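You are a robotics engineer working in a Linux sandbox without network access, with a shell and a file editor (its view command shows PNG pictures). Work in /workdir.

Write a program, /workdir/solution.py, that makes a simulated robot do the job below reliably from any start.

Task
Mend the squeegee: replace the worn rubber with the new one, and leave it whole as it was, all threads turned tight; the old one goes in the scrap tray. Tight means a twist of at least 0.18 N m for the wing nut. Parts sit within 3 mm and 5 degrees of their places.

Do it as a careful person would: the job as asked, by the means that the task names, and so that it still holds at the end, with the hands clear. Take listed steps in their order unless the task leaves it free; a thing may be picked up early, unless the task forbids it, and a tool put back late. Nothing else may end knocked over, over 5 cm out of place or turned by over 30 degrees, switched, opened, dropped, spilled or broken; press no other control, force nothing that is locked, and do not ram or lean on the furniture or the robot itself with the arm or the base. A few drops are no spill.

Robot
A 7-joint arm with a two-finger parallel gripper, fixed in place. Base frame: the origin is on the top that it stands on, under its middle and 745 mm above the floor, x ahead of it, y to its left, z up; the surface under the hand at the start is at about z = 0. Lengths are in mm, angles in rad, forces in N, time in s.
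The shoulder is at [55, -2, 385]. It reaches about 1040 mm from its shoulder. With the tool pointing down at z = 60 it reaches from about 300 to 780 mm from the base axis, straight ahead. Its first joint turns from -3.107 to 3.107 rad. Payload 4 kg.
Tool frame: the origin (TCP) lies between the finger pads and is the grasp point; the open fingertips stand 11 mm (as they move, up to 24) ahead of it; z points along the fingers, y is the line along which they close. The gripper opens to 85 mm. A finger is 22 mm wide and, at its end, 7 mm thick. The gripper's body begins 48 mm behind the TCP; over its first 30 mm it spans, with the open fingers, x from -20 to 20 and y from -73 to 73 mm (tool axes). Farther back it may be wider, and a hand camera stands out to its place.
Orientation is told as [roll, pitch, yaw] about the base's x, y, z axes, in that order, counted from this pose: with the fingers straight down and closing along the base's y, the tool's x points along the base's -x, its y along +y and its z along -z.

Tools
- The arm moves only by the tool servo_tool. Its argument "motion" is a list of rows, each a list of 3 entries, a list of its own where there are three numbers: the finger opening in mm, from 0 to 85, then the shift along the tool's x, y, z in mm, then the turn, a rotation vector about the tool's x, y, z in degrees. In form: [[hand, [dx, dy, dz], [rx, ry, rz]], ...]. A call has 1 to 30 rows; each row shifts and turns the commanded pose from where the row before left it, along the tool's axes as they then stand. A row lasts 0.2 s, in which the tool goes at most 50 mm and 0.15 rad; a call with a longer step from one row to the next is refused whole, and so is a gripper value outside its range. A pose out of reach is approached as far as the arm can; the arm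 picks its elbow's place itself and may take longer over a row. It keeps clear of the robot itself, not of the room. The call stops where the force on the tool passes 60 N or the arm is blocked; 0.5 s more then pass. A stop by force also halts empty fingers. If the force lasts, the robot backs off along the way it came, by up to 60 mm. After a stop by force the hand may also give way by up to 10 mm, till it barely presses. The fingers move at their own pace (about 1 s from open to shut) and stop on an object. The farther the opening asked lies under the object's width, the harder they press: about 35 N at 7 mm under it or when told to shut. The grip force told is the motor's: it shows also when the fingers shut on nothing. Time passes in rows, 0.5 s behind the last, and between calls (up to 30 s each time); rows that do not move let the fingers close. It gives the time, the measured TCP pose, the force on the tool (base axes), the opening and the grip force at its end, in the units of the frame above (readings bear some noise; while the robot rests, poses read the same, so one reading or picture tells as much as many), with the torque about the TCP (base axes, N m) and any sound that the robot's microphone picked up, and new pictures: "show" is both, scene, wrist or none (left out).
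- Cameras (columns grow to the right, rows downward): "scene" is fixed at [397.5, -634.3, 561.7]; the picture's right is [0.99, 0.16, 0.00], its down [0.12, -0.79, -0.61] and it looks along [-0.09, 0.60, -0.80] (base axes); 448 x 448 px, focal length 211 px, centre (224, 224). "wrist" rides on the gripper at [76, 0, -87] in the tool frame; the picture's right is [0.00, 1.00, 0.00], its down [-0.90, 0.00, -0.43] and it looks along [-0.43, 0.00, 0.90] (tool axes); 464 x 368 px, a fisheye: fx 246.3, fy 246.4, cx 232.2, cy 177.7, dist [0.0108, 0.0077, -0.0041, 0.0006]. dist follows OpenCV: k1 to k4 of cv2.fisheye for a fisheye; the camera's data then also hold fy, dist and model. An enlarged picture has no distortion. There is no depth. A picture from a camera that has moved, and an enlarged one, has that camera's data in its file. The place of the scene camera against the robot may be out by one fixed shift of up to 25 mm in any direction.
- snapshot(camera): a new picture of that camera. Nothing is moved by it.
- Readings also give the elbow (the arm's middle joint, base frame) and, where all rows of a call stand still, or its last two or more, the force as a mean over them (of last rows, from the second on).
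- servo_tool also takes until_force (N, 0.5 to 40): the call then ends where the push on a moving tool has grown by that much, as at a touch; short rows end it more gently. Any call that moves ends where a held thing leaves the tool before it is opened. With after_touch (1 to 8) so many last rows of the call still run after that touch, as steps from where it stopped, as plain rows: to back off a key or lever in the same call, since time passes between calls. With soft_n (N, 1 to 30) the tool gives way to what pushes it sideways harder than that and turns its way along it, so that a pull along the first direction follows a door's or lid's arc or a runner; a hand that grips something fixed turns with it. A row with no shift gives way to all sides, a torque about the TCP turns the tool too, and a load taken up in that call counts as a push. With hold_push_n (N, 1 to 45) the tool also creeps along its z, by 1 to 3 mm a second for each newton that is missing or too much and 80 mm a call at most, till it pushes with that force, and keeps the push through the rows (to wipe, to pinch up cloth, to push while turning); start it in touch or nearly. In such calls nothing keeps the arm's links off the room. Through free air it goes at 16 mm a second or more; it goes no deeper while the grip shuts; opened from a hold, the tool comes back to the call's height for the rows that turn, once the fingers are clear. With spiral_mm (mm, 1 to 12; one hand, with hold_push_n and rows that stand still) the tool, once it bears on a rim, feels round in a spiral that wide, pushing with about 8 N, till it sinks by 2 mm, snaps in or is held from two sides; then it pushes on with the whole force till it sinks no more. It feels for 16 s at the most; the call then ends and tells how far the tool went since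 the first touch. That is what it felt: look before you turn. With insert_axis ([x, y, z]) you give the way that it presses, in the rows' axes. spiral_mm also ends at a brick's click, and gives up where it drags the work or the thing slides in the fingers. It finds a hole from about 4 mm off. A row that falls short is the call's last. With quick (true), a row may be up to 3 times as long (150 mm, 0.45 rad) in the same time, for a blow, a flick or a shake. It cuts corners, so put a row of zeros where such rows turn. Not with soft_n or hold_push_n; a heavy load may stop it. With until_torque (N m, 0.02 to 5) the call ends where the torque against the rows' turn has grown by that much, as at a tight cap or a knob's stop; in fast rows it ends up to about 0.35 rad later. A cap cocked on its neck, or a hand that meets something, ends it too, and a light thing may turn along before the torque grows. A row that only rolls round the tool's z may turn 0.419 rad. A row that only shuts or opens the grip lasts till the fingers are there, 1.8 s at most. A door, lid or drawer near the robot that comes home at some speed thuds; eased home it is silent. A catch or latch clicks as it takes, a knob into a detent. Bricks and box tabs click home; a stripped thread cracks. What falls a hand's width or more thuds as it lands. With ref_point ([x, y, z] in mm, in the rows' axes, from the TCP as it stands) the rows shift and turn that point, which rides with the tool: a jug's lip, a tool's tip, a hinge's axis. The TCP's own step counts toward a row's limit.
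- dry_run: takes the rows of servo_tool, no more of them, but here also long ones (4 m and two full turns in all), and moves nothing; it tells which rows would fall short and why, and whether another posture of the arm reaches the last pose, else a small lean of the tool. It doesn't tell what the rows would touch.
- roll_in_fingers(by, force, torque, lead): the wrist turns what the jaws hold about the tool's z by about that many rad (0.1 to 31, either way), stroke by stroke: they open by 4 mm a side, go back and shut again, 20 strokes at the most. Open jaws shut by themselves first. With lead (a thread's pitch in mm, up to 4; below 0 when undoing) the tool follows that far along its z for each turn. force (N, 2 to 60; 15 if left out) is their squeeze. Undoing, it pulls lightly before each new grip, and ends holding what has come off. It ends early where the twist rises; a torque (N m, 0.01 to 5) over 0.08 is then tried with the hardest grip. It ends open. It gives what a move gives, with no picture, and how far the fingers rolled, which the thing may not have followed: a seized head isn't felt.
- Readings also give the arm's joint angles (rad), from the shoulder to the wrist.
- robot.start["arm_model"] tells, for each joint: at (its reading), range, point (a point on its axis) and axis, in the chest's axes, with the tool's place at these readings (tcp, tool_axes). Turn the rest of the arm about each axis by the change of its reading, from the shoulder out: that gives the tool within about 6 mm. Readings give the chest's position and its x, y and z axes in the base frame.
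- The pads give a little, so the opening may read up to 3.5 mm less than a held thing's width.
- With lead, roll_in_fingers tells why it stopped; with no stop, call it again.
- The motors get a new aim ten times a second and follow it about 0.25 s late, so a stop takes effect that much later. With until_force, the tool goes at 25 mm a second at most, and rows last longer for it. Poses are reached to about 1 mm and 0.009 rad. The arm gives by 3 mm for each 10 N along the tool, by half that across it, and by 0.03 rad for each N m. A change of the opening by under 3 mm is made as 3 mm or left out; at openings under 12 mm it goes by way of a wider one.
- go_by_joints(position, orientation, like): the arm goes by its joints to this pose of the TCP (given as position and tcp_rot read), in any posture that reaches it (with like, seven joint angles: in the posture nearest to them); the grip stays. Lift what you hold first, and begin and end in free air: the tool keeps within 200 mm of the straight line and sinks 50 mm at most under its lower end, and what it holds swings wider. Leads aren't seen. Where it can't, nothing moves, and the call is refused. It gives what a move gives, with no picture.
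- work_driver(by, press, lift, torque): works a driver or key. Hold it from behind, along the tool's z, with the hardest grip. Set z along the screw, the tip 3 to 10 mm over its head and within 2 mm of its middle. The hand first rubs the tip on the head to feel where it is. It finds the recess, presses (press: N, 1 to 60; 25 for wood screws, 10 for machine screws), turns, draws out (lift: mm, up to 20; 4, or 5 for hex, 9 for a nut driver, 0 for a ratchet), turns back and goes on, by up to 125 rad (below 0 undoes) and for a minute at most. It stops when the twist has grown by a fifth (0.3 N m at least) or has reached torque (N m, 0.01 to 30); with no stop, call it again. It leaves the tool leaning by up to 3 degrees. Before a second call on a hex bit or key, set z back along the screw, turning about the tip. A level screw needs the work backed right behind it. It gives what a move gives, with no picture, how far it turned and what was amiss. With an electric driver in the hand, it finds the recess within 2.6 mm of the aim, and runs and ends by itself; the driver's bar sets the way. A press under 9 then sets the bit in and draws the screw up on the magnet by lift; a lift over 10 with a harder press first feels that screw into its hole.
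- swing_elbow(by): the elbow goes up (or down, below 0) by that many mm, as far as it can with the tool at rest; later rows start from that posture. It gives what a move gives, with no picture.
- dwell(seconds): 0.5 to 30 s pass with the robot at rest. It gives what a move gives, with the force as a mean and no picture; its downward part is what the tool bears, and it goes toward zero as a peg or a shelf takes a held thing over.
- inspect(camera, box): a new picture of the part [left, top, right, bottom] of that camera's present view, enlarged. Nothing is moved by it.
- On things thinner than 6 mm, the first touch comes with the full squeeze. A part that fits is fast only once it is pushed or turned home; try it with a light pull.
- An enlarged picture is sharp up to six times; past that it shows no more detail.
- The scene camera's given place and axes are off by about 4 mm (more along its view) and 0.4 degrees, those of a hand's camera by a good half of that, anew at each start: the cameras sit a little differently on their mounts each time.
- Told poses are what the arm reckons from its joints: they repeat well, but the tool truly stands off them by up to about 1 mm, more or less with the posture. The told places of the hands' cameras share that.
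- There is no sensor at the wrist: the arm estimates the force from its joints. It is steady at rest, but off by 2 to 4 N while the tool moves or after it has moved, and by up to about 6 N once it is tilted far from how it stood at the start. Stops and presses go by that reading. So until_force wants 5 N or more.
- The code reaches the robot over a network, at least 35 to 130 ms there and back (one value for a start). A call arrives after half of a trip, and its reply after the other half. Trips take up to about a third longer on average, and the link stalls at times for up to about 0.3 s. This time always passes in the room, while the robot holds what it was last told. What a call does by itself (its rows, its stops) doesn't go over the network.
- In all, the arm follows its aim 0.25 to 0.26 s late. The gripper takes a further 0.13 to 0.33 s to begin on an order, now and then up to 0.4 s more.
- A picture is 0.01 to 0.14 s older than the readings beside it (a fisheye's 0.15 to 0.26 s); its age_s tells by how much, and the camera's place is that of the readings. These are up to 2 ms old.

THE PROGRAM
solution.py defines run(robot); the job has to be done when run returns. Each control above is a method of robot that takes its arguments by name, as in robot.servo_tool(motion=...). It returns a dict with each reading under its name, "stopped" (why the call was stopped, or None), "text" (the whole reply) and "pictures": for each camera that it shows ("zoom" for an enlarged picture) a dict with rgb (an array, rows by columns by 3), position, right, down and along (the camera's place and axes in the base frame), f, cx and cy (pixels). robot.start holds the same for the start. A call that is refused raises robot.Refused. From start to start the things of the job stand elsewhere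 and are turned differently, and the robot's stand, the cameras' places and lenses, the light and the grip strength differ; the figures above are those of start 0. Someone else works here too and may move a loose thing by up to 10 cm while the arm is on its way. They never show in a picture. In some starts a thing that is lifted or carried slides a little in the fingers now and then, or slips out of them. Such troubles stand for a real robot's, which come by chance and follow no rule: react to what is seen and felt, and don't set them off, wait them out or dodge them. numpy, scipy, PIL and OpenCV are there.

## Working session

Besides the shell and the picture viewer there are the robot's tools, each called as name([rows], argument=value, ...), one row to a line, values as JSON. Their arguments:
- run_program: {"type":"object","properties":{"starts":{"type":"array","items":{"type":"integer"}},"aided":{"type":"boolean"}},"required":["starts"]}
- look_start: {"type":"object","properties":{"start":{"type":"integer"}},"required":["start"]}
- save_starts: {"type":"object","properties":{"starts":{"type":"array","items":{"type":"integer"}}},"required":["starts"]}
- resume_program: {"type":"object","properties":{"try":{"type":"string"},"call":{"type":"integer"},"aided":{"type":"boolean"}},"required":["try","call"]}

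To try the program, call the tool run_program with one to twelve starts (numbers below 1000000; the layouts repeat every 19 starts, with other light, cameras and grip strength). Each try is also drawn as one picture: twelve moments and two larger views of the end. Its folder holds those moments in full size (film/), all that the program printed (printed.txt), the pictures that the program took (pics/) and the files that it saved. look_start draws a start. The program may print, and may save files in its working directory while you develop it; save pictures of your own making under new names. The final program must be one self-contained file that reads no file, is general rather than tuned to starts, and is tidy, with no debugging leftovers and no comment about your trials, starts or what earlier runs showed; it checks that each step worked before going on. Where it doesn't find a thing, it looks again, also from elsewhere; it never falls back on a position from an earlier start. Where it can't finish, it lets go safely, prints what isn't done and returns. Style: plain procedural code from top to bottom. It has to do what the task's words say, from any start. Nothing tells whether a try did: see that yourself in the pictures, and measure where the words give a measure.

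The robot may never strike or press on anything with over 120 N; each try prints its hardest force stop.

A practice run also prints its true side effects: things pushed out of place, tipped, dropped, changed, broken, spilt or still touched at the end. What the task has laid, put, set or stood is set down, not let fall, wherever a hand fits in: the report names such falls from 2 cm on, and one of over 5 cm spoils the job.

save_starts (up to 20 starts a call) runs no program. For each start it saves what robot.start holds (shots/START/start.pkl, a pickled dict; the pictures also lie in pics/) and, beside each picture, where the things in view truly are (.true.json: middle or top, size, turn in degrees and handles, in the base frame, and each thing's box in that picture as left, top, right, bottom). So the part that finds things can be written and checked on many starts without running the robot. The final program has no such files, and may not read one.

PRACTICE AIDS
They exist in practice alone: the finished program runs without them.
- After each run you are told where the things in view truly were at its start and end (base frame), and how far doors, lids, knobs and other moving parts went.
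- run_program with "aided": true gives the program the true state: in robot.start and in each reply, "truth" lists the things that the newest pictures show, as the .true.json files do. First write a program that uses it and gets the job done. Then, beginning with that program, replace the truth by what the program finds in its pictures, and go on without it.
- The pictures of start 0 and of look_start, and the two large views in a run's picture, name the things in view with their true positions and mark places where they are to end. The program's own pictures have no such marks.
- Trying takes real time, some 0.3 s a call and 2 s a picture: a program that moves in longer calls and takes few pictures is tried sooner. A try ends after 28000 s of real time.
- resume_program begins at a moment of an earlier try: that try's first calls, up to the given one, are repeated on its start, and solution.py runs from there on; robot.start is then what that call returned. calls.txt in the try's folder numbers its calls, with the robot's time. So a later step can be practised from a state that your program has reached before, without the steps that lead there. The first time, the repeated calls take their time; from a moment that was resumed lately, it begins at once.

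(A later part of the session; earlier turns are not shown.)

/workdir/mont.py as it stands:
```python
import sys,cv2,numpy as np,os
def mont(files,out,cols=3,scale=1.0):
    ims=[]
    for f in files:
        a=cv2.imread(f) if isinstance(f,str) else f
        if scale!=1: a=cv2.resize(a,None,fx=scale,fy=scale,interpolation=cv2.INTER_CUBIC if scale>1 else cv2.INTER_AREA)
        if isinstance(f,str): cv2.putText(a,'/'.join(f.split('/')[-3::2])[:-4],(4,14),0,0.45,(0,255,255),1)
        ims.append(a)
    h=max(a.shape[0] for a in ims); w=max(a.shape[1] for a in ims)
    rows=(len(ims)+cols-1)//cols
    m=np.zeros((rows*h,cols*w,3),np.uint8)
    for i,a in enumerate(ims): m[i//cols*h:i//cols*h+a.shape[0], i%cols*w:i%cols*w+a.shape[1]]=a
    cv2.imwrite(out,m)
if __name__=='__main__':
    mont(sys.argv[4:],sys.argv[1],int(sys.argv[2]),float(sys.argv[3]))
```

run_program(starts=[0,1,8,11,18,3], aided=true)

```text
start 0: the program ran to its end; ended at 28 s after 10 calls; force stops 0; side effects: none; picture: runs/005_start0/film.png
truly, at the start (base frame, mm): new rubber middle [48.0, -285.0, 14.0], turned -118.0 degrees; clamp bar middle [360.0, -235.0, 39.0], turned 0.0 degrees; wing nut middle [285.0, -235.0, 54.0], turned 0.0 degrees; wing nut middle [360.0, -235.0, 54.0], turned 0.0 degrees; wing nut middle [435.0, -235.0, 54.0], turned 0.0 degrees; worn rubber middle [360.0, -246.0, 29.0], turned 0.0 degrees; scrap top [680.0, -235.0, 4.0], turned 0.0 degrees; wooden rest middle [-1.0, -192.0, 8.0], turned 7.0 degrees; squeegee handle middle [360.0, -200.0, 34.0], turned 0.0 degrees
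truly, at the end (base frame, mm): new rubber middle [48.0, -285.0, 14.0], turned -118.0 degrees; clamp bar middle [361.0, -236.0, 39.0], turned 0.0 degrees; wing nut middle [286.0, -236.0, 54.0], turned 0.0 degrees; wing nut middle [361.0, -236.0, 55.0], turned 90.0 degrees; wing nut middle [436.0, -235.0, 54.0], turned 0.0 degrees; worn rubber middle [361.0, -247.0, 29.0], turned 0.0 degrees; scrap top [680.0, -235.0, 4.0], turned 0.0 degrees; squeegee handle middle [361.0, -200.0, 34.0], turned 0.0 degrees; leaflet middle [380.0, 82.0, 133.0], turned 8.0 degrees; scrap tray middle [680.0, -235.0, 13.0], turned 0.0 degrees; wooden rest middle [-1.0, -192.0, 8.0], turned 7.0 degrees
goto [ 158.9 -420.9  330. ] [158.9, -420.9, 329.9] [-0.002, -0.001, 0.0] None
goto [ 259.45 -327.95  330.  ] [259.8, -328.5, 329.9] [0.0, 0.005, 1.571] None
goto [ 360. -235.  330.] [360.7, -235.2, 330.2] [0.0, 0.0, -3.136] None
over t 7.2 p [360.7, -235.2, 330.2] rot [0.0, 0.0, -3.136] F [-2.1, 1.5, -1.5] T [-0.32, -0.31, 0.04] w 29.6 g 0.0 j7 0.44 
[-1.169, 0.326, -0.654, 1.803, 0.222, 1.087, 0.44]
goto [ 360.  -235.    80.5] [360.4, -235.1, 80.8] [-0.002, 0.0, -3.138] None
down t 9.2 p [360.4, -235.1, 80.8] rot [-0.002, 0.0, -3.138] F [-1.2, 1.4, -1.2] T [-0.3, -0.15, 0.01] w 19.6 g 0.1 j7 0.091 
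shut t 10.5 p [360.0, -235.2, 80.4] rot [-0.002, 0.0, -3.138] F [-1.6, 1.8, -1.0] T [-0.19, -0.43, -0.04] w 3.6 g 31.0 j7 0.089 
turn t 12.3 p [360.0, -235.2, 80.6] rot [-0.003, -0.004, -1.564] F [-4.3, 3.8, -0.1] T [-0.54, -0.35, -0.01] w 3.6 g 30.7 j7 1.1 
stroke t 19.5 p [360.1, -235.6, 81.9] rot [-0.005, -0.005, -1.567] F [-4.0, 3.3, 0.1] T [-0.35, -0.2, 0.03] w 3.6 g 31.2 j7 1.134 
[-1.211, 0.969, -0.824, 2.065, 1.206, 0.71, 1.134]
stroke t 26.0 p [359.6, -235.7, 82.0] rot [-0.005, -0.004, -1.569] F [-3.4, 2.1, -0.6] T [-0.37, -0.21, 0.08] w 3.6 g 30.5 j7 1.138 
[-1.211, 0.967, -0.819, 2.063, 1.199, 0.707, 1.138]
row 4 steps farther than a row can; nothing moved
[([286.0, -236.0, 54.0], 0.0, 0), ([361.0, -236.0, 55.0], 90.0, 0), ([436.0, -235.0, 54.0], 0.0, 0)]

start 1: the program ran to its end; ended at 30 s after 10 calls; force stops 0; side effects: none; picture: runs/005_start1/film.png
truly, at the start (base frame, mm): new rubber middle [179.0, 306.0, 21.0], turned 1.0 degrees; clamp bar middle [460.0, 215.0, 39.0], turned 0.0 degrees; wing nut middle [385.0, 215.0, 54.0], turned 0.0 degrees; wing nut middle [460.0, 215.0, 54.0], turned 0.0 degrees; wing nut middle [535.0, 215.0, 54.0], turned 0.0 degrees; worn rubber middle [460.0, 204.0, 29.0], turned 0.0 degrees; scrap top [780.0, 215.0, 4.0], turned 0.0 degrees; squeegee handle middle [460.0, 250.0, 34.0], turned 0.0 degrees; scrap tray middle [780.0, 215.0, 13.0], turned 0.0 degrees
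truly, at the end (base frame, mm): new rubber middle [179.0, 306.0, 21.0], turned 1.0 degrees; clamp bar middle [461.0, 214.0, 39.0], turned 0.0 degrees; wing nut middle [386.0, 214.0, 54.0], turned 0.0 degrees; wing nut middle [461.0, 214.0, 55.0], turned 90.0 degrees; wing nut middle [536.0, 214.0, 54.0], turned 0.0 degrees; worn rubber middle [461.0, 203.0, 29.0], turned 0.0 degrees; scrap top [780.0, 215.0, 4.0], turned 0.0 degrees; squeegee handle middle [461.0, 250.0, 34.0], turned 0.0 degrees; leaflet middle [543.0, 459.0, 133.0], turned -2.0 degrees; wooden rest middle [179.0, 306.0, 8.0], turned 1.0 degrees; scrap tray middle [780.0, 215.0, 13.0], turned 0.0 degrees
goto [555.7  11.8 330. ] [555.2, 12.3, 329.8] [0.002, -0.005, -0.002] None
goto [507.85 113.4  330.  ] [508.5, 113.9, 330.0] [0.002, -0.002, -1.574] None
goto [460. 215. 330.] [461.0, 214.9, 330.1] [0.0, 0.0, 3.134] None
over t 7.3 p [461.0, 214.9, 330.1] rot [0.0, 0.0, 3.134] F [0.1, 0.1, 0.7] T [-0.03, -0.08, -0.03] w 30.4 g 0.0 j7 -0.668 
[0.211, 0.45, -0.41, 1.574, 0.19, 1.157, -0.668]
goto [460.  215.   80.5] [460.4, 215.1, 80.0] [0.0, -0.002, 3.138] None
down t 9.6 p [460.4, 215.1, 80.0] rot [0.0, -0.002, 3.138] F [-0.3, -2.4, 1.5] T [0.21, -0.1, -0.19] w 20.4 g 0.1 j7 -0.826 
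shut t 11.0 p [460.4, 214.9, 80.1] rot [0.0, -0.002, 3.14] F [-0.5, -2.9, 2.7] T [0.14, 0.02, -0.07] w 3.6 g 27.8 j7 -0.826 
turn t 13.5 p [460.1, 214.9, 80.3] rot [0.002, -0.003, -1.571] F [-1.6, -1.4, 0.9] T [0.35, 0.08, -0.11] w 3.6 g 28.3 j7 0.166 
stroke t 20.9 p [460.5, 214.4, 82.4] rot [0.002, -0.005, -1.566] F [-1.7, -4.2, 0.6] T [0.28, 0.24, -0.24] w 3.6 g 28.1 j7 0.197 
[-0.012, 1.031, -0.824, 1.815, 1.059, 0.813, 0.197]
stroke t 27.6 p [460.5, 214.7, 82.5] rot [-0.004, -0.001, -1.572] F [-1.3, 2.2, -0.4] T [-0.24, 0.01, -0.18] w 3.6 g 28.1 j7 0.199 
[-0.017, 1.035, -0.829, 1.81, 1.052, 0.819, 0.199]
row 4 steps farther than a row can; nothing moved
[([386.0, 214.0, 54.0], 0.0, 0), ([461.0, 214.0, 55.0], 90.0, 0), ([536.0, 214.0, 54.0], 0.0, 0)]

start 8: the program ran to its end; ended at 30 s after 10 calls; force stops 0; side effects: none; picture: runs/005_start8/film.png
truly, at the start (base frame, mm): new rubber middle [828.0, 259.0, 21.0], turned -160.0 degrees; clamp bar middle [490.0, 235.0, 39.0], turned 180.0 degrees; wing nut middle [565.0, 235.0, 54.0], turned 180.0 degrees; wing nut middle [490.0, 235.0, 54.0], turned 180.0 degrees; wing nut middle [415.0, 235.0, 54.0], turned 180.0 degrees; worn rubber middle [490.0, 246.0, 29.0], turned 180.0 degrees; scrap top [170.0, 235.0, 4.0], turned 180.0 degrees; leaflet middle [538.0, -99.0, 133.0], turned -176.0 degrees; squeegee handle middle [490.0, 199.0, 34.0], turned 180.0 degrees
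truly, at the end (base frame, mm): new rubber middle [828.0, 259.0, 21.0], turned -160.0 degrees; clamp bar middle [489.0, 235.0, 39.0], turned -180.0 degrees; wing nut middle [564.0, 235.0, 54.0], turned -180.0 degrees; wing nut middle [489.0, 235.0, 55.0], turned -90.0 degrees; wing nut middle [414.0, 235.0, 54.0], turned -180.0 degrees; worn rubber middle [489.0, 246.0, 29.0], turned -180.0 degrees; scrap top [170.0, 235.0, 4.0], turned 180.0 degrees; squeegee handle middle [490.0, 200.0, 34.0], turned -180.0 degrees; leaflet middle [538.0, -99.0, 133.0], turned -176.0 degrees; scrap tray middle [170.0, 235.0, 13.0], turned 180.0 degrees; wooden rest middle [828.0, 259.0, 8.0], turned -160.0 degrees
goto [554.8 -26.2 330. ] [553.9, -26.6, 330.4] [0.0, -0.003, 0.0] None
goto [522.4 104.4 330. ] [522.3, 104.5, 330.0] [0.0, 0.0, 1.569] None
goto [490. 235. 330.] [489.2, 235.1, 329.6] [0.005, 0.0, 3.14] None
over t 7.1 p [489.2, 235.1, 329.6] rot [0.005, 0.0, 3.14] F [-0.1, 0.4, -0.4] T [-0.16, -0.06, -0.01] w 30.4 g 0.1 j7 -0.454 
[0.576, 0.489, 0.117, 1.464, -0.054, 1.194, -0.454]
goto [490.  235.   80.5] [490.7, 234.8, 80.5] [0.005, 0.0, 3.138] None
down t 9.1 p [490.7, 234.8, 80.5] rot [0.005, 0.0, 3.138] F [-0.4, 0.9, -0.4] T [-0.16, -0.24, -0.09] w 19.6 g 0.0 j7 -0.4 
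shut t 10.4 p [490.0, 235.3, 80.5] rot [0.005, 0.0, 3.14] F [-0.9, -0.4, 0.6] T [-0.12, -0.11, -0.03] w 3.6 g 36.3 j7 -0.401 
turn t 13.1 p [490.2, 234.9, 80.7] rot [0.002, -0.004, -1.571] F [-0.3, -0.6, 0.0] T [-0.11, -0.17, 0.01] w 3.6 g 35.1 j7 0.712 
stroke t 20.3 p [489.6, 235.1, 82.7] rot [0.004, 0.0, -1.571] F [-0.8, -0.1, -1.1] T [-0.11, -0.12, -0.23] w 3.6 g 35.9 j7 0.737 
[0.323, 0.894, -0.281, 1.702, 0.396, 0.6, 0.737]
stroke t 28.5 p [489.5, 235.1, 83.5] rot [0.002, -0.002, -1.569] F [-2.0, 0.6, 2.3] T [-0.23, -0.13, -0.08] w 3.6 g 36.0 j7 0.705 
[0.302, 0.899, -0.314, 1.698, 0.438, 0.614, 0.705]
row 4 steps farther than a row can; nothing moved
[([564.0, 235.0, 54.0], -180.0, 0), ([489.0, 235.0, 55.0], -90.0, 0), ([414.0, 235.0, 54.0], -180.0, 0)]

start 11: the program ran to its end; ended at 26 s after 10 calls; force stops 0; side effects: none; picture: runs/005_start11/film.png
truly, at the start (base frame, mm): new rubber middle [386.0, 207.0, 5.0], turned 76.0 degrees; clamp bar middle [285.0, 360.0, 39.0], turned 90.0 degrees; wing nut middle [285.0, 285.0, 54.0], turned 90.0 degrees; wing nut middle [285.0, 360.0, 54.0], turned 90.0 degrees; wing nut middle [285.0, 435.0, 54.0], turned 90.0 degrees; worn rubber middle [296.0, 360.0, 29.0], turned 90.0 degrees; scrap top [285.0, 680.0, 4.0], turned 90.0 degrees; leaflet middle [-7.0, 455.0, 133.0], turned 70.0 degrees; squeegee handle middle [249.0, 360.0, 34.0], turned 90.0 degrees; scrap tray middle [285.0, 680.0, 13.0], turned 90.0 degrees
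truly, at the end (base frame, mm): new rubber middle [386.0, 207.0, 5.0], turned 76.0 degrees; clamp bar middle [285.0, 359.0, 39.0], turned 90.0 degrees; wing nut middle [285.0, 284.0, 54.0], turned 90.0 degrees; wing nut middle [285.0, 359.0, 55.0], turned -180.0 degrees; wing nut middle [285.0, 434.0, 54.0], turned 90.0 degrees; worn rubber middle [296.0, 359.0, 29.0], turned 90.0 degrees; scrap top [285.0, 680.0, 4.0], turned 90.0 degrees; squeegee handle middle [250.0, 360.0, 34.0], turned 90.0 degrees; leaflet middle [-7.0, 455.0, 133.0], turned 70.0 degrees; wooden rest middle [314.0, 52.0, 8.0], turned 98.0 degrees; scrap tray middle [285.0, 680.0, 13.0], turned 90.0 degrees
goto [ 86.5 451.9 330. ] [86.7, 451.5, 330.0] [0.002, 0.0, 0.002] None
goto [185.75 405.95 330.  ] [186.3, 405.4, 330.6] [0.0, 0.004, -0.79] None
goto [285. 360. 330.] [285.7, 359.0, 329.6] [-0.004, 0.0, -1.576] None
over t 5.0 p [285.7, 359.0, 329.6] rot [-0.004, 0.0, -1.576] F [-1.3, -0.1, 1.0] T [0.08, -0.15, -0.03] w 30.2 g 0.1 j7 0.658 
[1.192, 0.349, 0.255, 1.695, -0.099, 1.114, 0.658]
goto [285.  360.   80.5] [285.0, 359.9, 80.2] [-0.004, -0.002, -1.574] None
down t 7.0 p [285.0, 359.9, 80.2] rot [-0.004, -0.002, -1.574] F [-0.8, -1.1, 1.3] T [0.01, -0.3, 0.0] w 19.4 g 0.1 j7 0.798 
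shut t 8.5 p [284.7, 359.4, 80.3] rot [0.003, 0.002, -1.573] F [-0.9, 0.3, 1.1] T [-0.07, -0.14, 0.11] w 3.6 g 33.9 j7 0.794 
turn t 10.1 p [285.7, 360.1, 80.7] rot [0.003, 0.0, 0.0] F [-0.3, -0.6, -0.2] T [0.01, -0.19, -0.07] w 3.6 g 34.4 j7 1.791 
stroke t 17.3 p [284.7, 359.7, 81.6] rot [0.004, -0.002, 0.005] F [-3.5, 2.3, 0.8] T [-0.15, -0.13, -0.06] w 3.6 g 34.1 j7 1.808 
[0.871, 0.808, -0.201, 1.939, 0.358, 0.424, 1.808]
stroke t 24.0 p [284.5, 359.6, 82.7] rot [0.004, 0.0, 0.004] F [-3.7, -1.2, 0.4] T [0.09, -0.33, -0.14] w 3.6 g 33.8 j7 1.766 
[0.85, 0.81, -0.232, 1.939, 0.403, 0.435, 1.766]
row 4 steps farther than a row can; nothing moved
[([285.0, 284.0, 54.0], 90.0, 0), ([285.0, 359.0, 55.0], -180.0, 0), ([285.0, 434.0, 54.0], 90.0, 0)]

start 18: the program ran to its end; ended at 29 s after 10 calls; force stops 0; side effects: none; picture: runs/005_start18/film.png
truly, at the start (base frame, mm): new rubber middle [223.0, -245.0, 7.0], turned -133.0 degrees; clamp bar middle [456.0, 124.0, 39.0], turned 45.0 degrees; wing nut middle [403.0, 71.0, 54.0], turned 45.0 degrees; wing nut middle [456.0, 124.0, 54.0], turned 45.0 degrees; wing nut middle [509.0, 177.0, 54.0], turned 45.0 degrees; worn rubber middle [464.0, 116.0, 29.0], turned 45.0 degrees; scrap top [682.0, 350.0, 4.0], turned 45.0 degrees; squeegee handle middle [431.0, 149.0, 34.0], turned 45.0 degrees
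truly, at the end (base frame, mm): new rubber middle [223.0, -245.0, 7.0], turned -133.0 degrees; clamp bar middle [456.0, 123.0, 39.0], turned 45.0 degrees; wing nut middle [403.0, 70.0, 54.0], turned 45.0 degrees; wing nut middle [456.0, 123.0, 55.0], turned 135.0 degrees; wing nut middle [509.0, 176.0, 54.0], turned 45.0 degrees; worn rubber middle [464.0, 116.0, 29.0], turned 45.0 degrees; scrap top [682.0, 350.0, 4.0], turned 45.0 degrees; squeegee handle middle [431.0, 149.0, 34.0], turned 45.0 degrees; leaflet middle [325.0, 374.0, 133.0], turned 44.0 degrees; scrap tray middle [682.0, 350.0, 13.0], turned 45.0 degrees; wooden rest middle [252.0, -151.0, 8.0], turned 35.0 degrees
goto [590.4 -18.7 330. ] [590.1, -18.8, 330.0] [0.0, -0.005, 0.0] None
goto [523.2   52.65 330.  ] [523.0, 52.3, 330.0] [-0.002, -0.002, 1.965] None
goto [456. 124. 330.] [455.4, 124.0, 330.0] [0.004, 0.002, -2.353] None
over t 8.6 p [455.4, 124.0, 330.0] rot [0.004, 0.002, -2.353] F [0.4, 0.1, 1.1] T [0.0, 0.0, 0.04] w 29.9 g 0.1 j7 0.457 
[0.244, 0.326, -0.077, 1.721, 0.03, 1.091, 0.457]
goto [456.  124.   80.5] [455.7, 124.2, 79.9] [0.002, 0.002, -2.354] None
down t 10.8 p [455.7, 124.2, 79.9] rot [0.002, 0.002, -2.354] F [0.2, -0.8, 0.2] T [0.22, 0.03, -0.18] w 20.0 g 0.1 j7 0.435 
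shut t 12.1 p [455.7, 124.1, 80.9] rot [0.002, 0.002, -2.354] F [0.7, 0.2, 0.1] T [0.04, 0.17, -0.17] w 3.5 g 26.2 j7 0.435 
turn t 13.8 p [455.9, 124.3, 81.2] rot [0.002, -0.003, -0.785] F [0.7, 0.7, -0.3] T [-0.25, 0.1, -0.01] w 3.5 g 25.7 j7 1.429 
stroke t 20.8 p [456.0, 123.9, 81.7] rot [0.002, -0.005, -0.785] F [-0.8, -1.2, 0.4] T [0.27, -0.14, -0.01] w 3.5 g 26.1 j7 1.428 
[0.033, 0.834, -0.393, 1.965, 0.682, 0.473, 1.428]
stroke t 27.5 p [455.9, 124.3, 82.7] rot [0.004, -0.004, -0.782] F [0.8, 1.1, 1.1] T [-0.19, 0.23, -0.09] w 3.5 g 26.3 j7 1.41 
[0.021, 0.836, -0.412, 1.967, 0.703, 0.48, 1.41]
row 4 steps farther than a row can; nothing moved
[([403.0, 70.0, 54.0], 45.0, 0), ([456.0, 123.0, 55.0], 135.0, 0), ([509.0, 176.0, 54.0], 45.0, 0)]

start 3: the program ran to its end; ended at 27 s after 10 calls; force stops 0; side effects: none; picture: runs/005_start3/film.png
truly, at the start (base frame, mm): new rubber middle [318.0, -381.0, 5.0], turned -173.0 degrees; clamp bar middle [460.0, -135.0, 39.0], turned 0.0 degrees; wing nut middle [385.0, -135.0, 54.0], turned 0.0 degrees; wing nut middle [460.0, -135.0, 54.0], turned 0.0 degrees; wing nut middle [535.0, -135.0, 54.0], turned 0.0 degrees; worn rubber middle [460.0, -146.0, 29.0], turned 0.0 degrees; scrap top [780.0, -135.0, 4.0], turned 0.0 degrees; squeegee handle middle [460.0, -100.0, 34.0], turned 0.0 degrees; wooden rest middle [306.0, -265.0, 8.0], turned -31.0 degrees; scrap tray middle [780.0, -135.0, 13.0], turned 0.0 degrees
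truly, at the end (base frame, mm): new rubber middle [318.0, -381.0, 5.0], turned -173.0 degrees; clamp bar middle [459.0, -135.0, 39.0], turned 0.0 degrees; wing nut middle [384.0, -135.0, 54.0], turned 0.0 degrees; wing nut middle [459.0, -135.0, 55.0], turned 91.0 degrees; wing nut middle [534.0, -136.0, 54.0], turned 0.0 degrees; worn rubber middle [459.0, -146.0, 29.0], turned 0.0 degrees; scrap top [780.0, -135.0, 4.0], turned 0.0 degrees; squeegee handle middle [459.0, -100.0, 34.0], turned 0.0 degrees; wooden rest middle [306.0, -265.0, 8.0], turned -31.0 degrees; leaflet middle [379.0, 186.0, 133.0], turned -3.0 degrees; scrap tray middle [780.0, -135.0, 13.0], turned 0.0 degrees
goto [ 516.7 -216.   330. ] [516.6, -216.0, 330.4] [0.002, 0.0, -0.007] None
goto [ 488.35 -175.5   330.  ] [487.9, -176.0, 330.1] [0.002, 0.0, 1.571] None
goto [ 460. -135.  330.] [459.9, -134.3, 330.3] [0.005, -0.003, -3.142] None
over t 7.3 p [459.9, -134.3, 330.3] rot [0.005, -0.003, -3.142] F [-0.1, 0.0, 0.9] T [0.19, -0.24, -0.05] w 29.9 g 0.0 j7 0.302 
[-0.361, 0.346, -0.052, 1.693, 0.026, 1.107, 0.302]
goto [ 460.  -135.    80.5] [459.2, -135.9, 80.8] [0.003, -0.003, 3.142] None
down t 9.4 p [459.2, -135.9, 80.8] rot [0.003, -0.003, 3.142] F [0.9, -0.5, -1.1] T [0.09, 0.09, 0.09] w 20.0 g 0.1 j7 0.279 
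shut t 10.7 p [459.3, -135.5, 80.8] rot [0.003, -0.002, 3.14] F [1.8, 0.5, -0.4] T [0.19, 0.33, 0.09] w 3.7 g 28.6 j7 0.279 
turn t 12.3 p [460.2, -136.2, 81.3] rot [0.0, -0.005, -1.564] F [2.6, -3.0, -1.1] T [0.03, -0.03, 0.14] w 3.7 g 29.1 j7 1.307 
stroke t 19.2 p [460.1, -133.7, 82.7] rot [0.002, 0.0, -1.573] F [1.7, 3.5, -0.9] T [0.06, -0.09, -0.07] w 3.7 g 28.8 j7 1.29 
[-0.599, 0.841, -0.401, 1.939, 0.663, 0.494, 1.29]
stroke t 25.8 p [460.1, -134.2, 82.7] rot [0.005, -0.002, -1.571] F [1.1, 5.0, -0.1] T [-0.22, -0.2, -0.03] w 3.7 g 29.1 j7 1.278 
[-0.604, 0.841, -0.408, 1.943, 0.679, 0.49, 1.278]
row 4 steps farther than a row can; nothing moved
[([384.0, -135.0, 54.0], 0.0, 0), ([459.0, -135.0, 55.0], 91.0, 0), ([534.0, -136.0, 54.0], 0.0, 0)]
```

```bash
cd /workdir; for d in $(ls -d runs/* | tail -6); do echo $d; stat -c %y $d/printed.txt; cat $d/printed.txt; done
```

```text
runs/005_start0
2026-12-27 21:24:52.369301737 +0000
goto [ 158.9 -420.9  330. ] [158.9, -420.9, 329.9] [-0.002, -0.001, 0.0] None
goto [ 259.45 -327.95  330.  ] [259.8, -328.5, 329.9] [0.0, 0.005, 1.571] None
goto [ 360. -235.  330.] [360.7, -235.2, 330.2] [0.0, 0.0, -3.136] None
over t 7.2 p [360.7, -235.2, 330.2] rot [0.0, 0.0, -3.136] F [-2.1, 1.5, -1.5] T [-0.32, -0.31, 0.04] w 29.6 g 0.0 j7 0.44 
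[-1.169, 0.326, -0.654, 1.803, 0.222, 1.087, 0.44]
goto [ 360.  -235.    80.5] [360.4, -235.1, 80.8] [-0.002, 0.0, -3.138] None
down t 9.2 p [360.4, -235.1, 80.8] rot [-0.002, 0.0, -3.138] F [-1.2, 1.4, -1.2] T [-0.3, -0.15, 0.01] w 19.6 g 0.1 j7 0.091 
shut t 10.5 p [360.0, -235.2, 80.4] rot [-0.002, 0.0, -3.138] F [-1.6, 1.8, -1.0] T [-0.19, -0.43, -0.04] w 3.6 g 31.0 j7 0.089 
turn t 12.3 p [360.0, -235.2, 80.6] rot [-0.003, -0.004, -1.564] F [-4.3, 3.8, -0.1] T [-0.54, -0.35, -0.01] w 3.6 g 30.7 j7 1.1 
stroke t 19.5 p [360.1, -235.6, 81.9] rot [-0.005, -0.005, -1.567] F [-4.0, 3.3, 0.1] T [-0.35, -0.2, 0.03] w 3.6 g 31.2 j7 1.134 
[-1.211, 0.969, -0.824, 2.065, 1.206, 0.71, 1.134]
stroke t 26.0 p [359.6, -235.7, 82.0] rot [-0.005, -0.004, -1.569] F [-3.4, 2.1, -0.6] T [-0.37, -0.21, 0.08] w 3.6 g 30.5 j7 1.138 
[-1.211, 0.967, -0.819, 2.063, 1.199, 0.707, 1.138]
row 4 steps farther than a row can; nothing moved
[([286.0, -236.0, 54.0], 0.0, 0), ([361.0, -236.0, 55.0], 90.0, 0), ([436.0, -235.0, 54.0], 0.0, 0)]
runs/005_start1
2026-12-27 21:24:31.865300757 +0000
goto [555.7  11.8 330. ] [555.2, 12.3, 329.8] [0.002, -0.005, -0.002] None
goto [507.85 113.4  330.  ] [508.5, 113.9, 330.0] [0.002, -0.002, -1.574] None
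goto [460. 215. 330.] [461.0, 214.9, 330.1] [0.0, 0.0, 3.134] None
over t 7.3 p [461.0, 214.9, 330.1] rot [0.0, 0.0, 3.134] F [0.1, 0.1, 0.7] T [-0.03, -0.08, -0.03] w 30.4 g 0.0 j7 -0.668 
[0.211, 0.45, -0.41, 1.574, 0.19, 1.157, -0.668]
goto [460.  215.   80.5] [460.4, 215.1, 80.0] [0.0, -0.002, 3.138] None
down t 9.6 p [460.4, 215.1, 80.0] rot [0.0, -0.002, 3.138] F [-0.3, -2.4, 1.5] T [0.21, -0.1, -0.19] w 20.4 g 0.1 j7 -0.826 
shut t 11.0 p [460.4, 214.9, 80.1] rot [0.0, -0.002, 3.14] F [-0.5, -2.9, 2.7] T [0.14, 0.02, -0.07] w 3.6 g 27.8 j7 -0.826 
turn t 13.5 p [460.1, 214.9, 80.3] rot [0.002, -0.003, -1.571] F [-1.6, -1.4, 0.9] T [0.35, 0.08, -0.11] w 3.6 g 28.3 j7 0.166 
stroke t 20.9 p [460.5, 214.4, 82.4] rot [0.002, -0.005, -1.566] F [-1.7, -4.2, 0.6] T [0.28, 0.24, -0.24] w 3.6 g 28.1 j7 0.197 
[-0.012, 1.031, -0.824, 1.815, 1.059, 0.813, 0.197]
stroke t 27.6 p [460.5, 214.7, 82.5] rot [-0.004, -0.001, -1.572] F [-1.3, 2.2, -0.4] T [-0.24, 0.01, -0.18] w 3.6 g 28.1 j7 0.199 
[-0.017, 1.035, -0.829, 1.81, 1.052, 0.819, 0.199]
row 4 steps farther than a row can; nothing moved
[([386.0, 214.0, 54.0], 0.0, 0), ([461.0, 214.0, 55.0], 90.0, 0), ([536.0, 214.0, 54.0], 0.0, 0)]
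runs/005_start11
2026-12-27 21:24:19.261300154 +0000
goto [ 86.5 451.9 330. ] [86.7, 451.5, 330.0] [0.002, 0.0, 0.002] None
goto [185.75 405.95 330.  ] [186.3, 405.4, 330.6] [0.0, 0.004, -0.79] None
goto [285. 360. 330.] [285.7, 359.0, 329.6] [-0.004, 0.0, -1.576] None
over t 5.0 p [285.7, 359.0, 329.6] rot [-0.004, 0.0, -1.576] F [-1.3, -0.1, 1.0] T [0.08, -0.15, -0.03] w 30.2 g 0.1 j7 0.658 
[1.192, 0.349, 0.255, 1.695, -0.099, 1.114, 0.658]
goto [285.  360.   80.5] [285.0, 359.9, 80.2] [-0.004, -0.002, -1.574] None
down t 7.0 p [285.0, 359.9, 80.2] rot [-0.004, -0.002, -1.574] F [-0.8, -1.1, 1.3] T [0.01, -0.3, 0.0] w 19.4 g 0.1 j7 0.798 
shut t 8.5 p [284.7, 359.4, 80.3] rot [0.003, 0.002, -1.573] F [-0.9, 0.3, 1.1] T [-0.07, -0.14, 0.11] w 3.6 g 33.9 j7 0.794 
turn t 10.1 p [285.7, 360.1, 80.7] rot [0.003, 0.0, 0.0] F [-0.3, -0.6, -0.2] T [0.01, -0.19, -0.07] w 3.6 g 34.4 j7 1.791 
stroke t 17.3 p [284.7, 359.7, 81.6] rot [0.004, -0.002, 0.005] F [-3.5, 2.3, 0.8] T [-0.15, -0.13, -0.06] w 3.6 g 34.1 j7 1.808 
[0.871, 0.808, -0.201, 1.939, 0.358, 0.424, 1.808]
stroke t 24.0 p [284.5, 359.6, 82.7] rot [0.004, 0.0, 0.004] F [-3.7, -1.2, 0.4] T [0.09, -0.33, -0.14] w 3.6 g 33.8 j7 1.766 
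[0.85, 0.81, -0.232, 1.939, 0.403, 0.435, 1.766]
row 4 steps farther than a row can; nothing moved
[([285.0, 284.0, 54.0], 90.0, 0), ([285.0, 359.0, 55.0], -180.0, 0), ([285.0, 434.0, 54.0], 90.0, 0)]
runs/005_start18
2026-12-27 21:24:29.793300658 +0000
goto [590.4 -18.7 330. ] [590.1, -18.8, 330.0] [0.0, -0.005, 0.0] None
goto [523.2   52.65 330.  ] [523.0, 52.3, 330.0] [-0.002, -0.002, 1.965] None
goto [456. 124. 330.] [455.4, 124.0, 330.0] [0.004, 0.002, -2.353] None
over t 8.6 p [455.4, 124.0, 330.0] rot [0.004, 0.002, -2.353] F [0.4, 0.1, 1.1] T [0.0, 0.0, 0.04] w 29.9 g 0.1 j7 0.457 
[0.244, 0.326, -0.077, 1.721, 0.03, 1.091, 0.457]
goto [456.  124.   80.5] [455.7, 124.2, 79.9] [0.002, 0.002, -2.354] None
down t 10.8 p [455.7, 124.2, 79.9] rot [0.002, 0.002, -2.354] F [0.2, -0.8, 0.2] T [0.22, 0.03, -0.18] w 20.0 g 0.1 j7 0.435 
shut t 12.1 p [455.7, 124.1, 80.9] rot [0.002, 0.002, -2.354] F [0.7, 0.2, 0.1] T [0.04, 0.17, -0.17] w 3.5 g 26.2 j7 0.435 
turn t 13.8 p [455.9, 124.3, 81.2] rot [0.002, -0.003, -0.785] F [0.7, 0.7, -0.3] T [-0.25, 0.1, -0.01] w 3.5 g 25.7 j7 1.429 
stroke t 20.8 p [456.0, 123.9, 81.7] rot [0.002, -0.005, -0.785] F [-0.8, -1.2, 0.4] T [0.27, -0.14, -0.01] w 3.5 g 26.1 j7 1.428 
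[0.033, 0.834, -0.393, 1.965, 0.682, 0.473, 1.428]
stroke t 27.5 p [455.9, 124.3, 82.7] rot [0.004, -0.004, -0.782] F [0.8, 1.1, 1.1] T [-0.19, 0.23, -0.09] w 3.5 g 26.3 j7 1.41 
[0.021, 0.836, -0.412, 1.967, 0.703, 0.48, 1.41]
row 4 steps farther than a row can; nothing moved
[([403.0, 70.0, 54.0], 45.0, 0), ([456.0, 123.0, 55.0], 135.0, 0), ([509.0, 176.0, 54.0], 45.0, 0)]
runs/005_start3
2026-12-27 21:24:42.261301254 +0000
goto [ 516.7 -216.   330. ] [516.6, -216.0, 330.4] [0.002, 0.0, -0.007] None
goto [ 488.35 -175.5   330.  ] [487.9, -176.0, 330.1] [0.002, 0.0, 1.571] None
goto [ 460. -135.  330.] [459.9, -134.3, 330.3] [0.005, -0.003, -3.142] None
over t 7.3 p [459.9, -134.3, 330.3] rot [0.005, -0.003, -3.142] F [-0.1, 0.0, 0.9] T [0.19, -0.24, -0.05] w 29.9 g 0.0 j7 0.302 
[-0.361, 0.346, -0.052, 1.693, 0.026, 1.107, 0.302]
goto [ 460.  -135.    80.5] [459.2, -135.9, 80.8] [0.003, -0.003, 3.142] None
down t 9.4 p [459.2, -135.9, 80.8] rot [0.003, -0.003, 3.142] F [0.9, -0.5, -1.1] T [0.09, 0.09, 0.09] w 20.0 g 0.1 j7 0.279 
shut t 10.7 p [459.3, -135.5, 80.8] rot [0.003, -0.002, 3.14] F [1.8, 0.5, -0.4] T [0.19, 0.33, 0.09] w 3.7 g 28.6 j7 0.279 
turn t 12.3 p [460.2, -136.2, 81.3] rot [0.0, -0.005, -1.564] F [2.6, -3.0, -1.1] T [0.03, -0.03, 0.14] w 3.7 g 29.1 j7 1.307 
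stroke t 19.2 p [460.1, -133.7, 82.7] rot [0.002, 0.0, -1.573] F [1.7, 3.5, -0.9] T [0.06, -0.09, -0.07] w 3.7 g 28.8 j7 1.29 
[-0.599, 0.841, -0.401, 1.939, 0.663, 0.494, 1.29]
stroke t 25.8 p [460.1, -134.2, 82.7] rot [0.005, -0.002, -1.571] F [1.1, 5.0, -0.1] T [-0.22, -0.2, -0.03] w 3.7 g 29.1 j7 1.278 
[-0.604, 0.841, -0.408, 1.943, 0.679, 0.49, 1.278]
row 4 steps farther than a row can; nothing moved
[([384.0, -135.0, 54.0], 0.0, 0), ([459.0, -135.0, 55.0], 91.0, 0), ([534.0, -136.0, 54.0], 0.0, 0)]
runs/005_start8
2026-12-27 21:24:29.625300650 +0000
goto [554.8 -26.2 330. ] [553.9, -26.6, 330.4] [0.0, -0.003, 0.0] None
goto [522.4 104.4 330. ] [522.3, 104.5, 330.0] [0.0, 0.0, 1.569] None
goto [490. 235. 330.] [489.2, 235.1, 329.6] [0.005, 0.0, 3.14] None
over t 7.1 p [489.2, 235.1, 329.6] rot [0.005, 0.0, 3.14] F [-0.1, 0.4, -0.4] T [-0.16, -0.06, -0.01] w 30.4 g 0.1 j7 -0.454 
[0.576, 0.489, 0.117, 1.464, -0.054, 1.194, -0.454]
goto [490.  235.   80.5] [490.7, 234.8, 80.5] [0.005, 0.0, 3.138] None
down t 9.1 p [490.7, 234.8, 80.5] rot [0.005, 0.0, 3.138] F [-0.4, 0.9, -0.4] T [-0.16, -0.24, -0.09] w 19.6 g 0.0 j7 -0.4 
shut t 10.4 p [490.0, 235.3, 80.5] rot [0.005, 0.0, 3.14] F [-0.9, -0.4, 0.6] T [-0.12, -0.11, -0.03] w 3.6 g 36.3 j7 -0.401 
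turn t 13.1 p [490.2, 234.9, 80.7] rot [0.002, -0.004, -1.571] F [-0.3, -0.6, 0.0] T [-0.11, -0.17, 0.01] w 3.6 g 35.1 j7 0.712 
stroke t 20.3 p [489.6, 235.1, 82.7] rot [0.004, 0.0, -1.571] F [-0.8, -0.1, -1.1] T [-0.11, -0.12, -0.23] w 3.6 g 35.9 j7 0.737 
[0.323, 0.894, -0.281, 1.702, 0.396, 0.6, 0.737]
stroke t 28.5 p [489.5, 235.1, 83.5] rot [0.002, -0.002, -1.569] F [-2.0, 0.6, 2.3] T [-0.23, -0.13, -0.08] w 3.6 g 36.0 j7 0.705 
[0.302, 0.899, -0.314, 1.698, 0.438, 0.614, 0.705]
row 4 steps farther than a row can; nothing moved
[([564.0, 235.0, 54.0], -180.0, 0), ([489.0, 235.0, 55.0], -90.0, 0), ([414.0, 235.0, 54.0], -180.0, 0)]
```

```bash
cd /workdir; cat > geo.py <<'EOF'
import numpy as np, cv2, json, pickle, math
def loadpic(path):
    d=json.load(open(path+'.json')); d={k:(np.array(v) if isinstance(v,list) else v) for k,v in d.items()}
    d['rgb']=cv2.imread(path+'.png')[...,::-1].copy(); return d
def project(pic,P):
    d=np.asarray(P,float)-pic['position']
    x,y,z=d@pic['right'],d@pic['down'],d@pic['along']
    if pic.get('model')=='fisheye':
        r=np.hypot(x,y)+1e-9; t=np.arctan2(r,z); k=pic['dist']
        s=t*(1+k[0]*t**2+k[1]*t**4+k[2]*t**6+k[3]*t**8)/r
        return np.stack([pic['cx']+pic['f']*x*s,pic['cy']+pic['fy']*y*s],-1)
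    z=np.maximum(z,1e-3)
    return np.stack([pic['cx']+pic['f']*x/z,pic['cy']+pic['f']*y/z],-1)
def ortho(pic,c,psi,hx,hy,z,res):
    u=np.arange(-hx,hx,res); v=np.arange(hy,-hy,-res); U,V=np.meshgrid(u,v)
    P=np.stack([c[0]+U*math.cos(psi)-V*math.sin(psi),c[1]+U*math.sin(psi)+V*math.cos(psi),np.full_like(U,z,dtype=float)],-1)
    m=project(pic,P).astype(np.float32)
    return cv2.remap(pic['rgb'],m[...,0],m[...,1],cv2.INTER_LINEAR)
EOF
python3 -c "
from geo import *
from mont import mont
ims=[]
for i in range(19):
    s=pickle.load(open(f'shots/{i}/start.pkl','rb'))
    t=[x for x in json.load(open(f'shots/{i}/pics/000_scene.true.json'))['things'] if x['name']=='clamp bar'][0]
    psi=math.radians(t['yaw']);c=np.array(t['centre'])
    a=ortho(s['pictures']['scene'],c,psi,650,450,0,3)[...,::-1].copy()
    for x in range(-600,601,100):
        for y in range(-400,401,100): cv2.circle(a,(int((x+650)/3),int((450-y)/3)),1,(0,255,255),-1)
    b=-c[:2]; bx=b[0]*math.cos(psi)+b[1]*math.sin(psi); by=-b[0]*math.sin(psi)+b[1]*math.cos(psi)
    cv2.circle(a,(int((bx+650)/3),int((450-by)/3)),4,(0,0,255),-1)
    cv2.putText(a,str(i),(5,25),0,0.8,(0,255,255),2); ims.append(a)
mont(ims,'tmp/a.png',4)
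"

```

```text
(no output)
```

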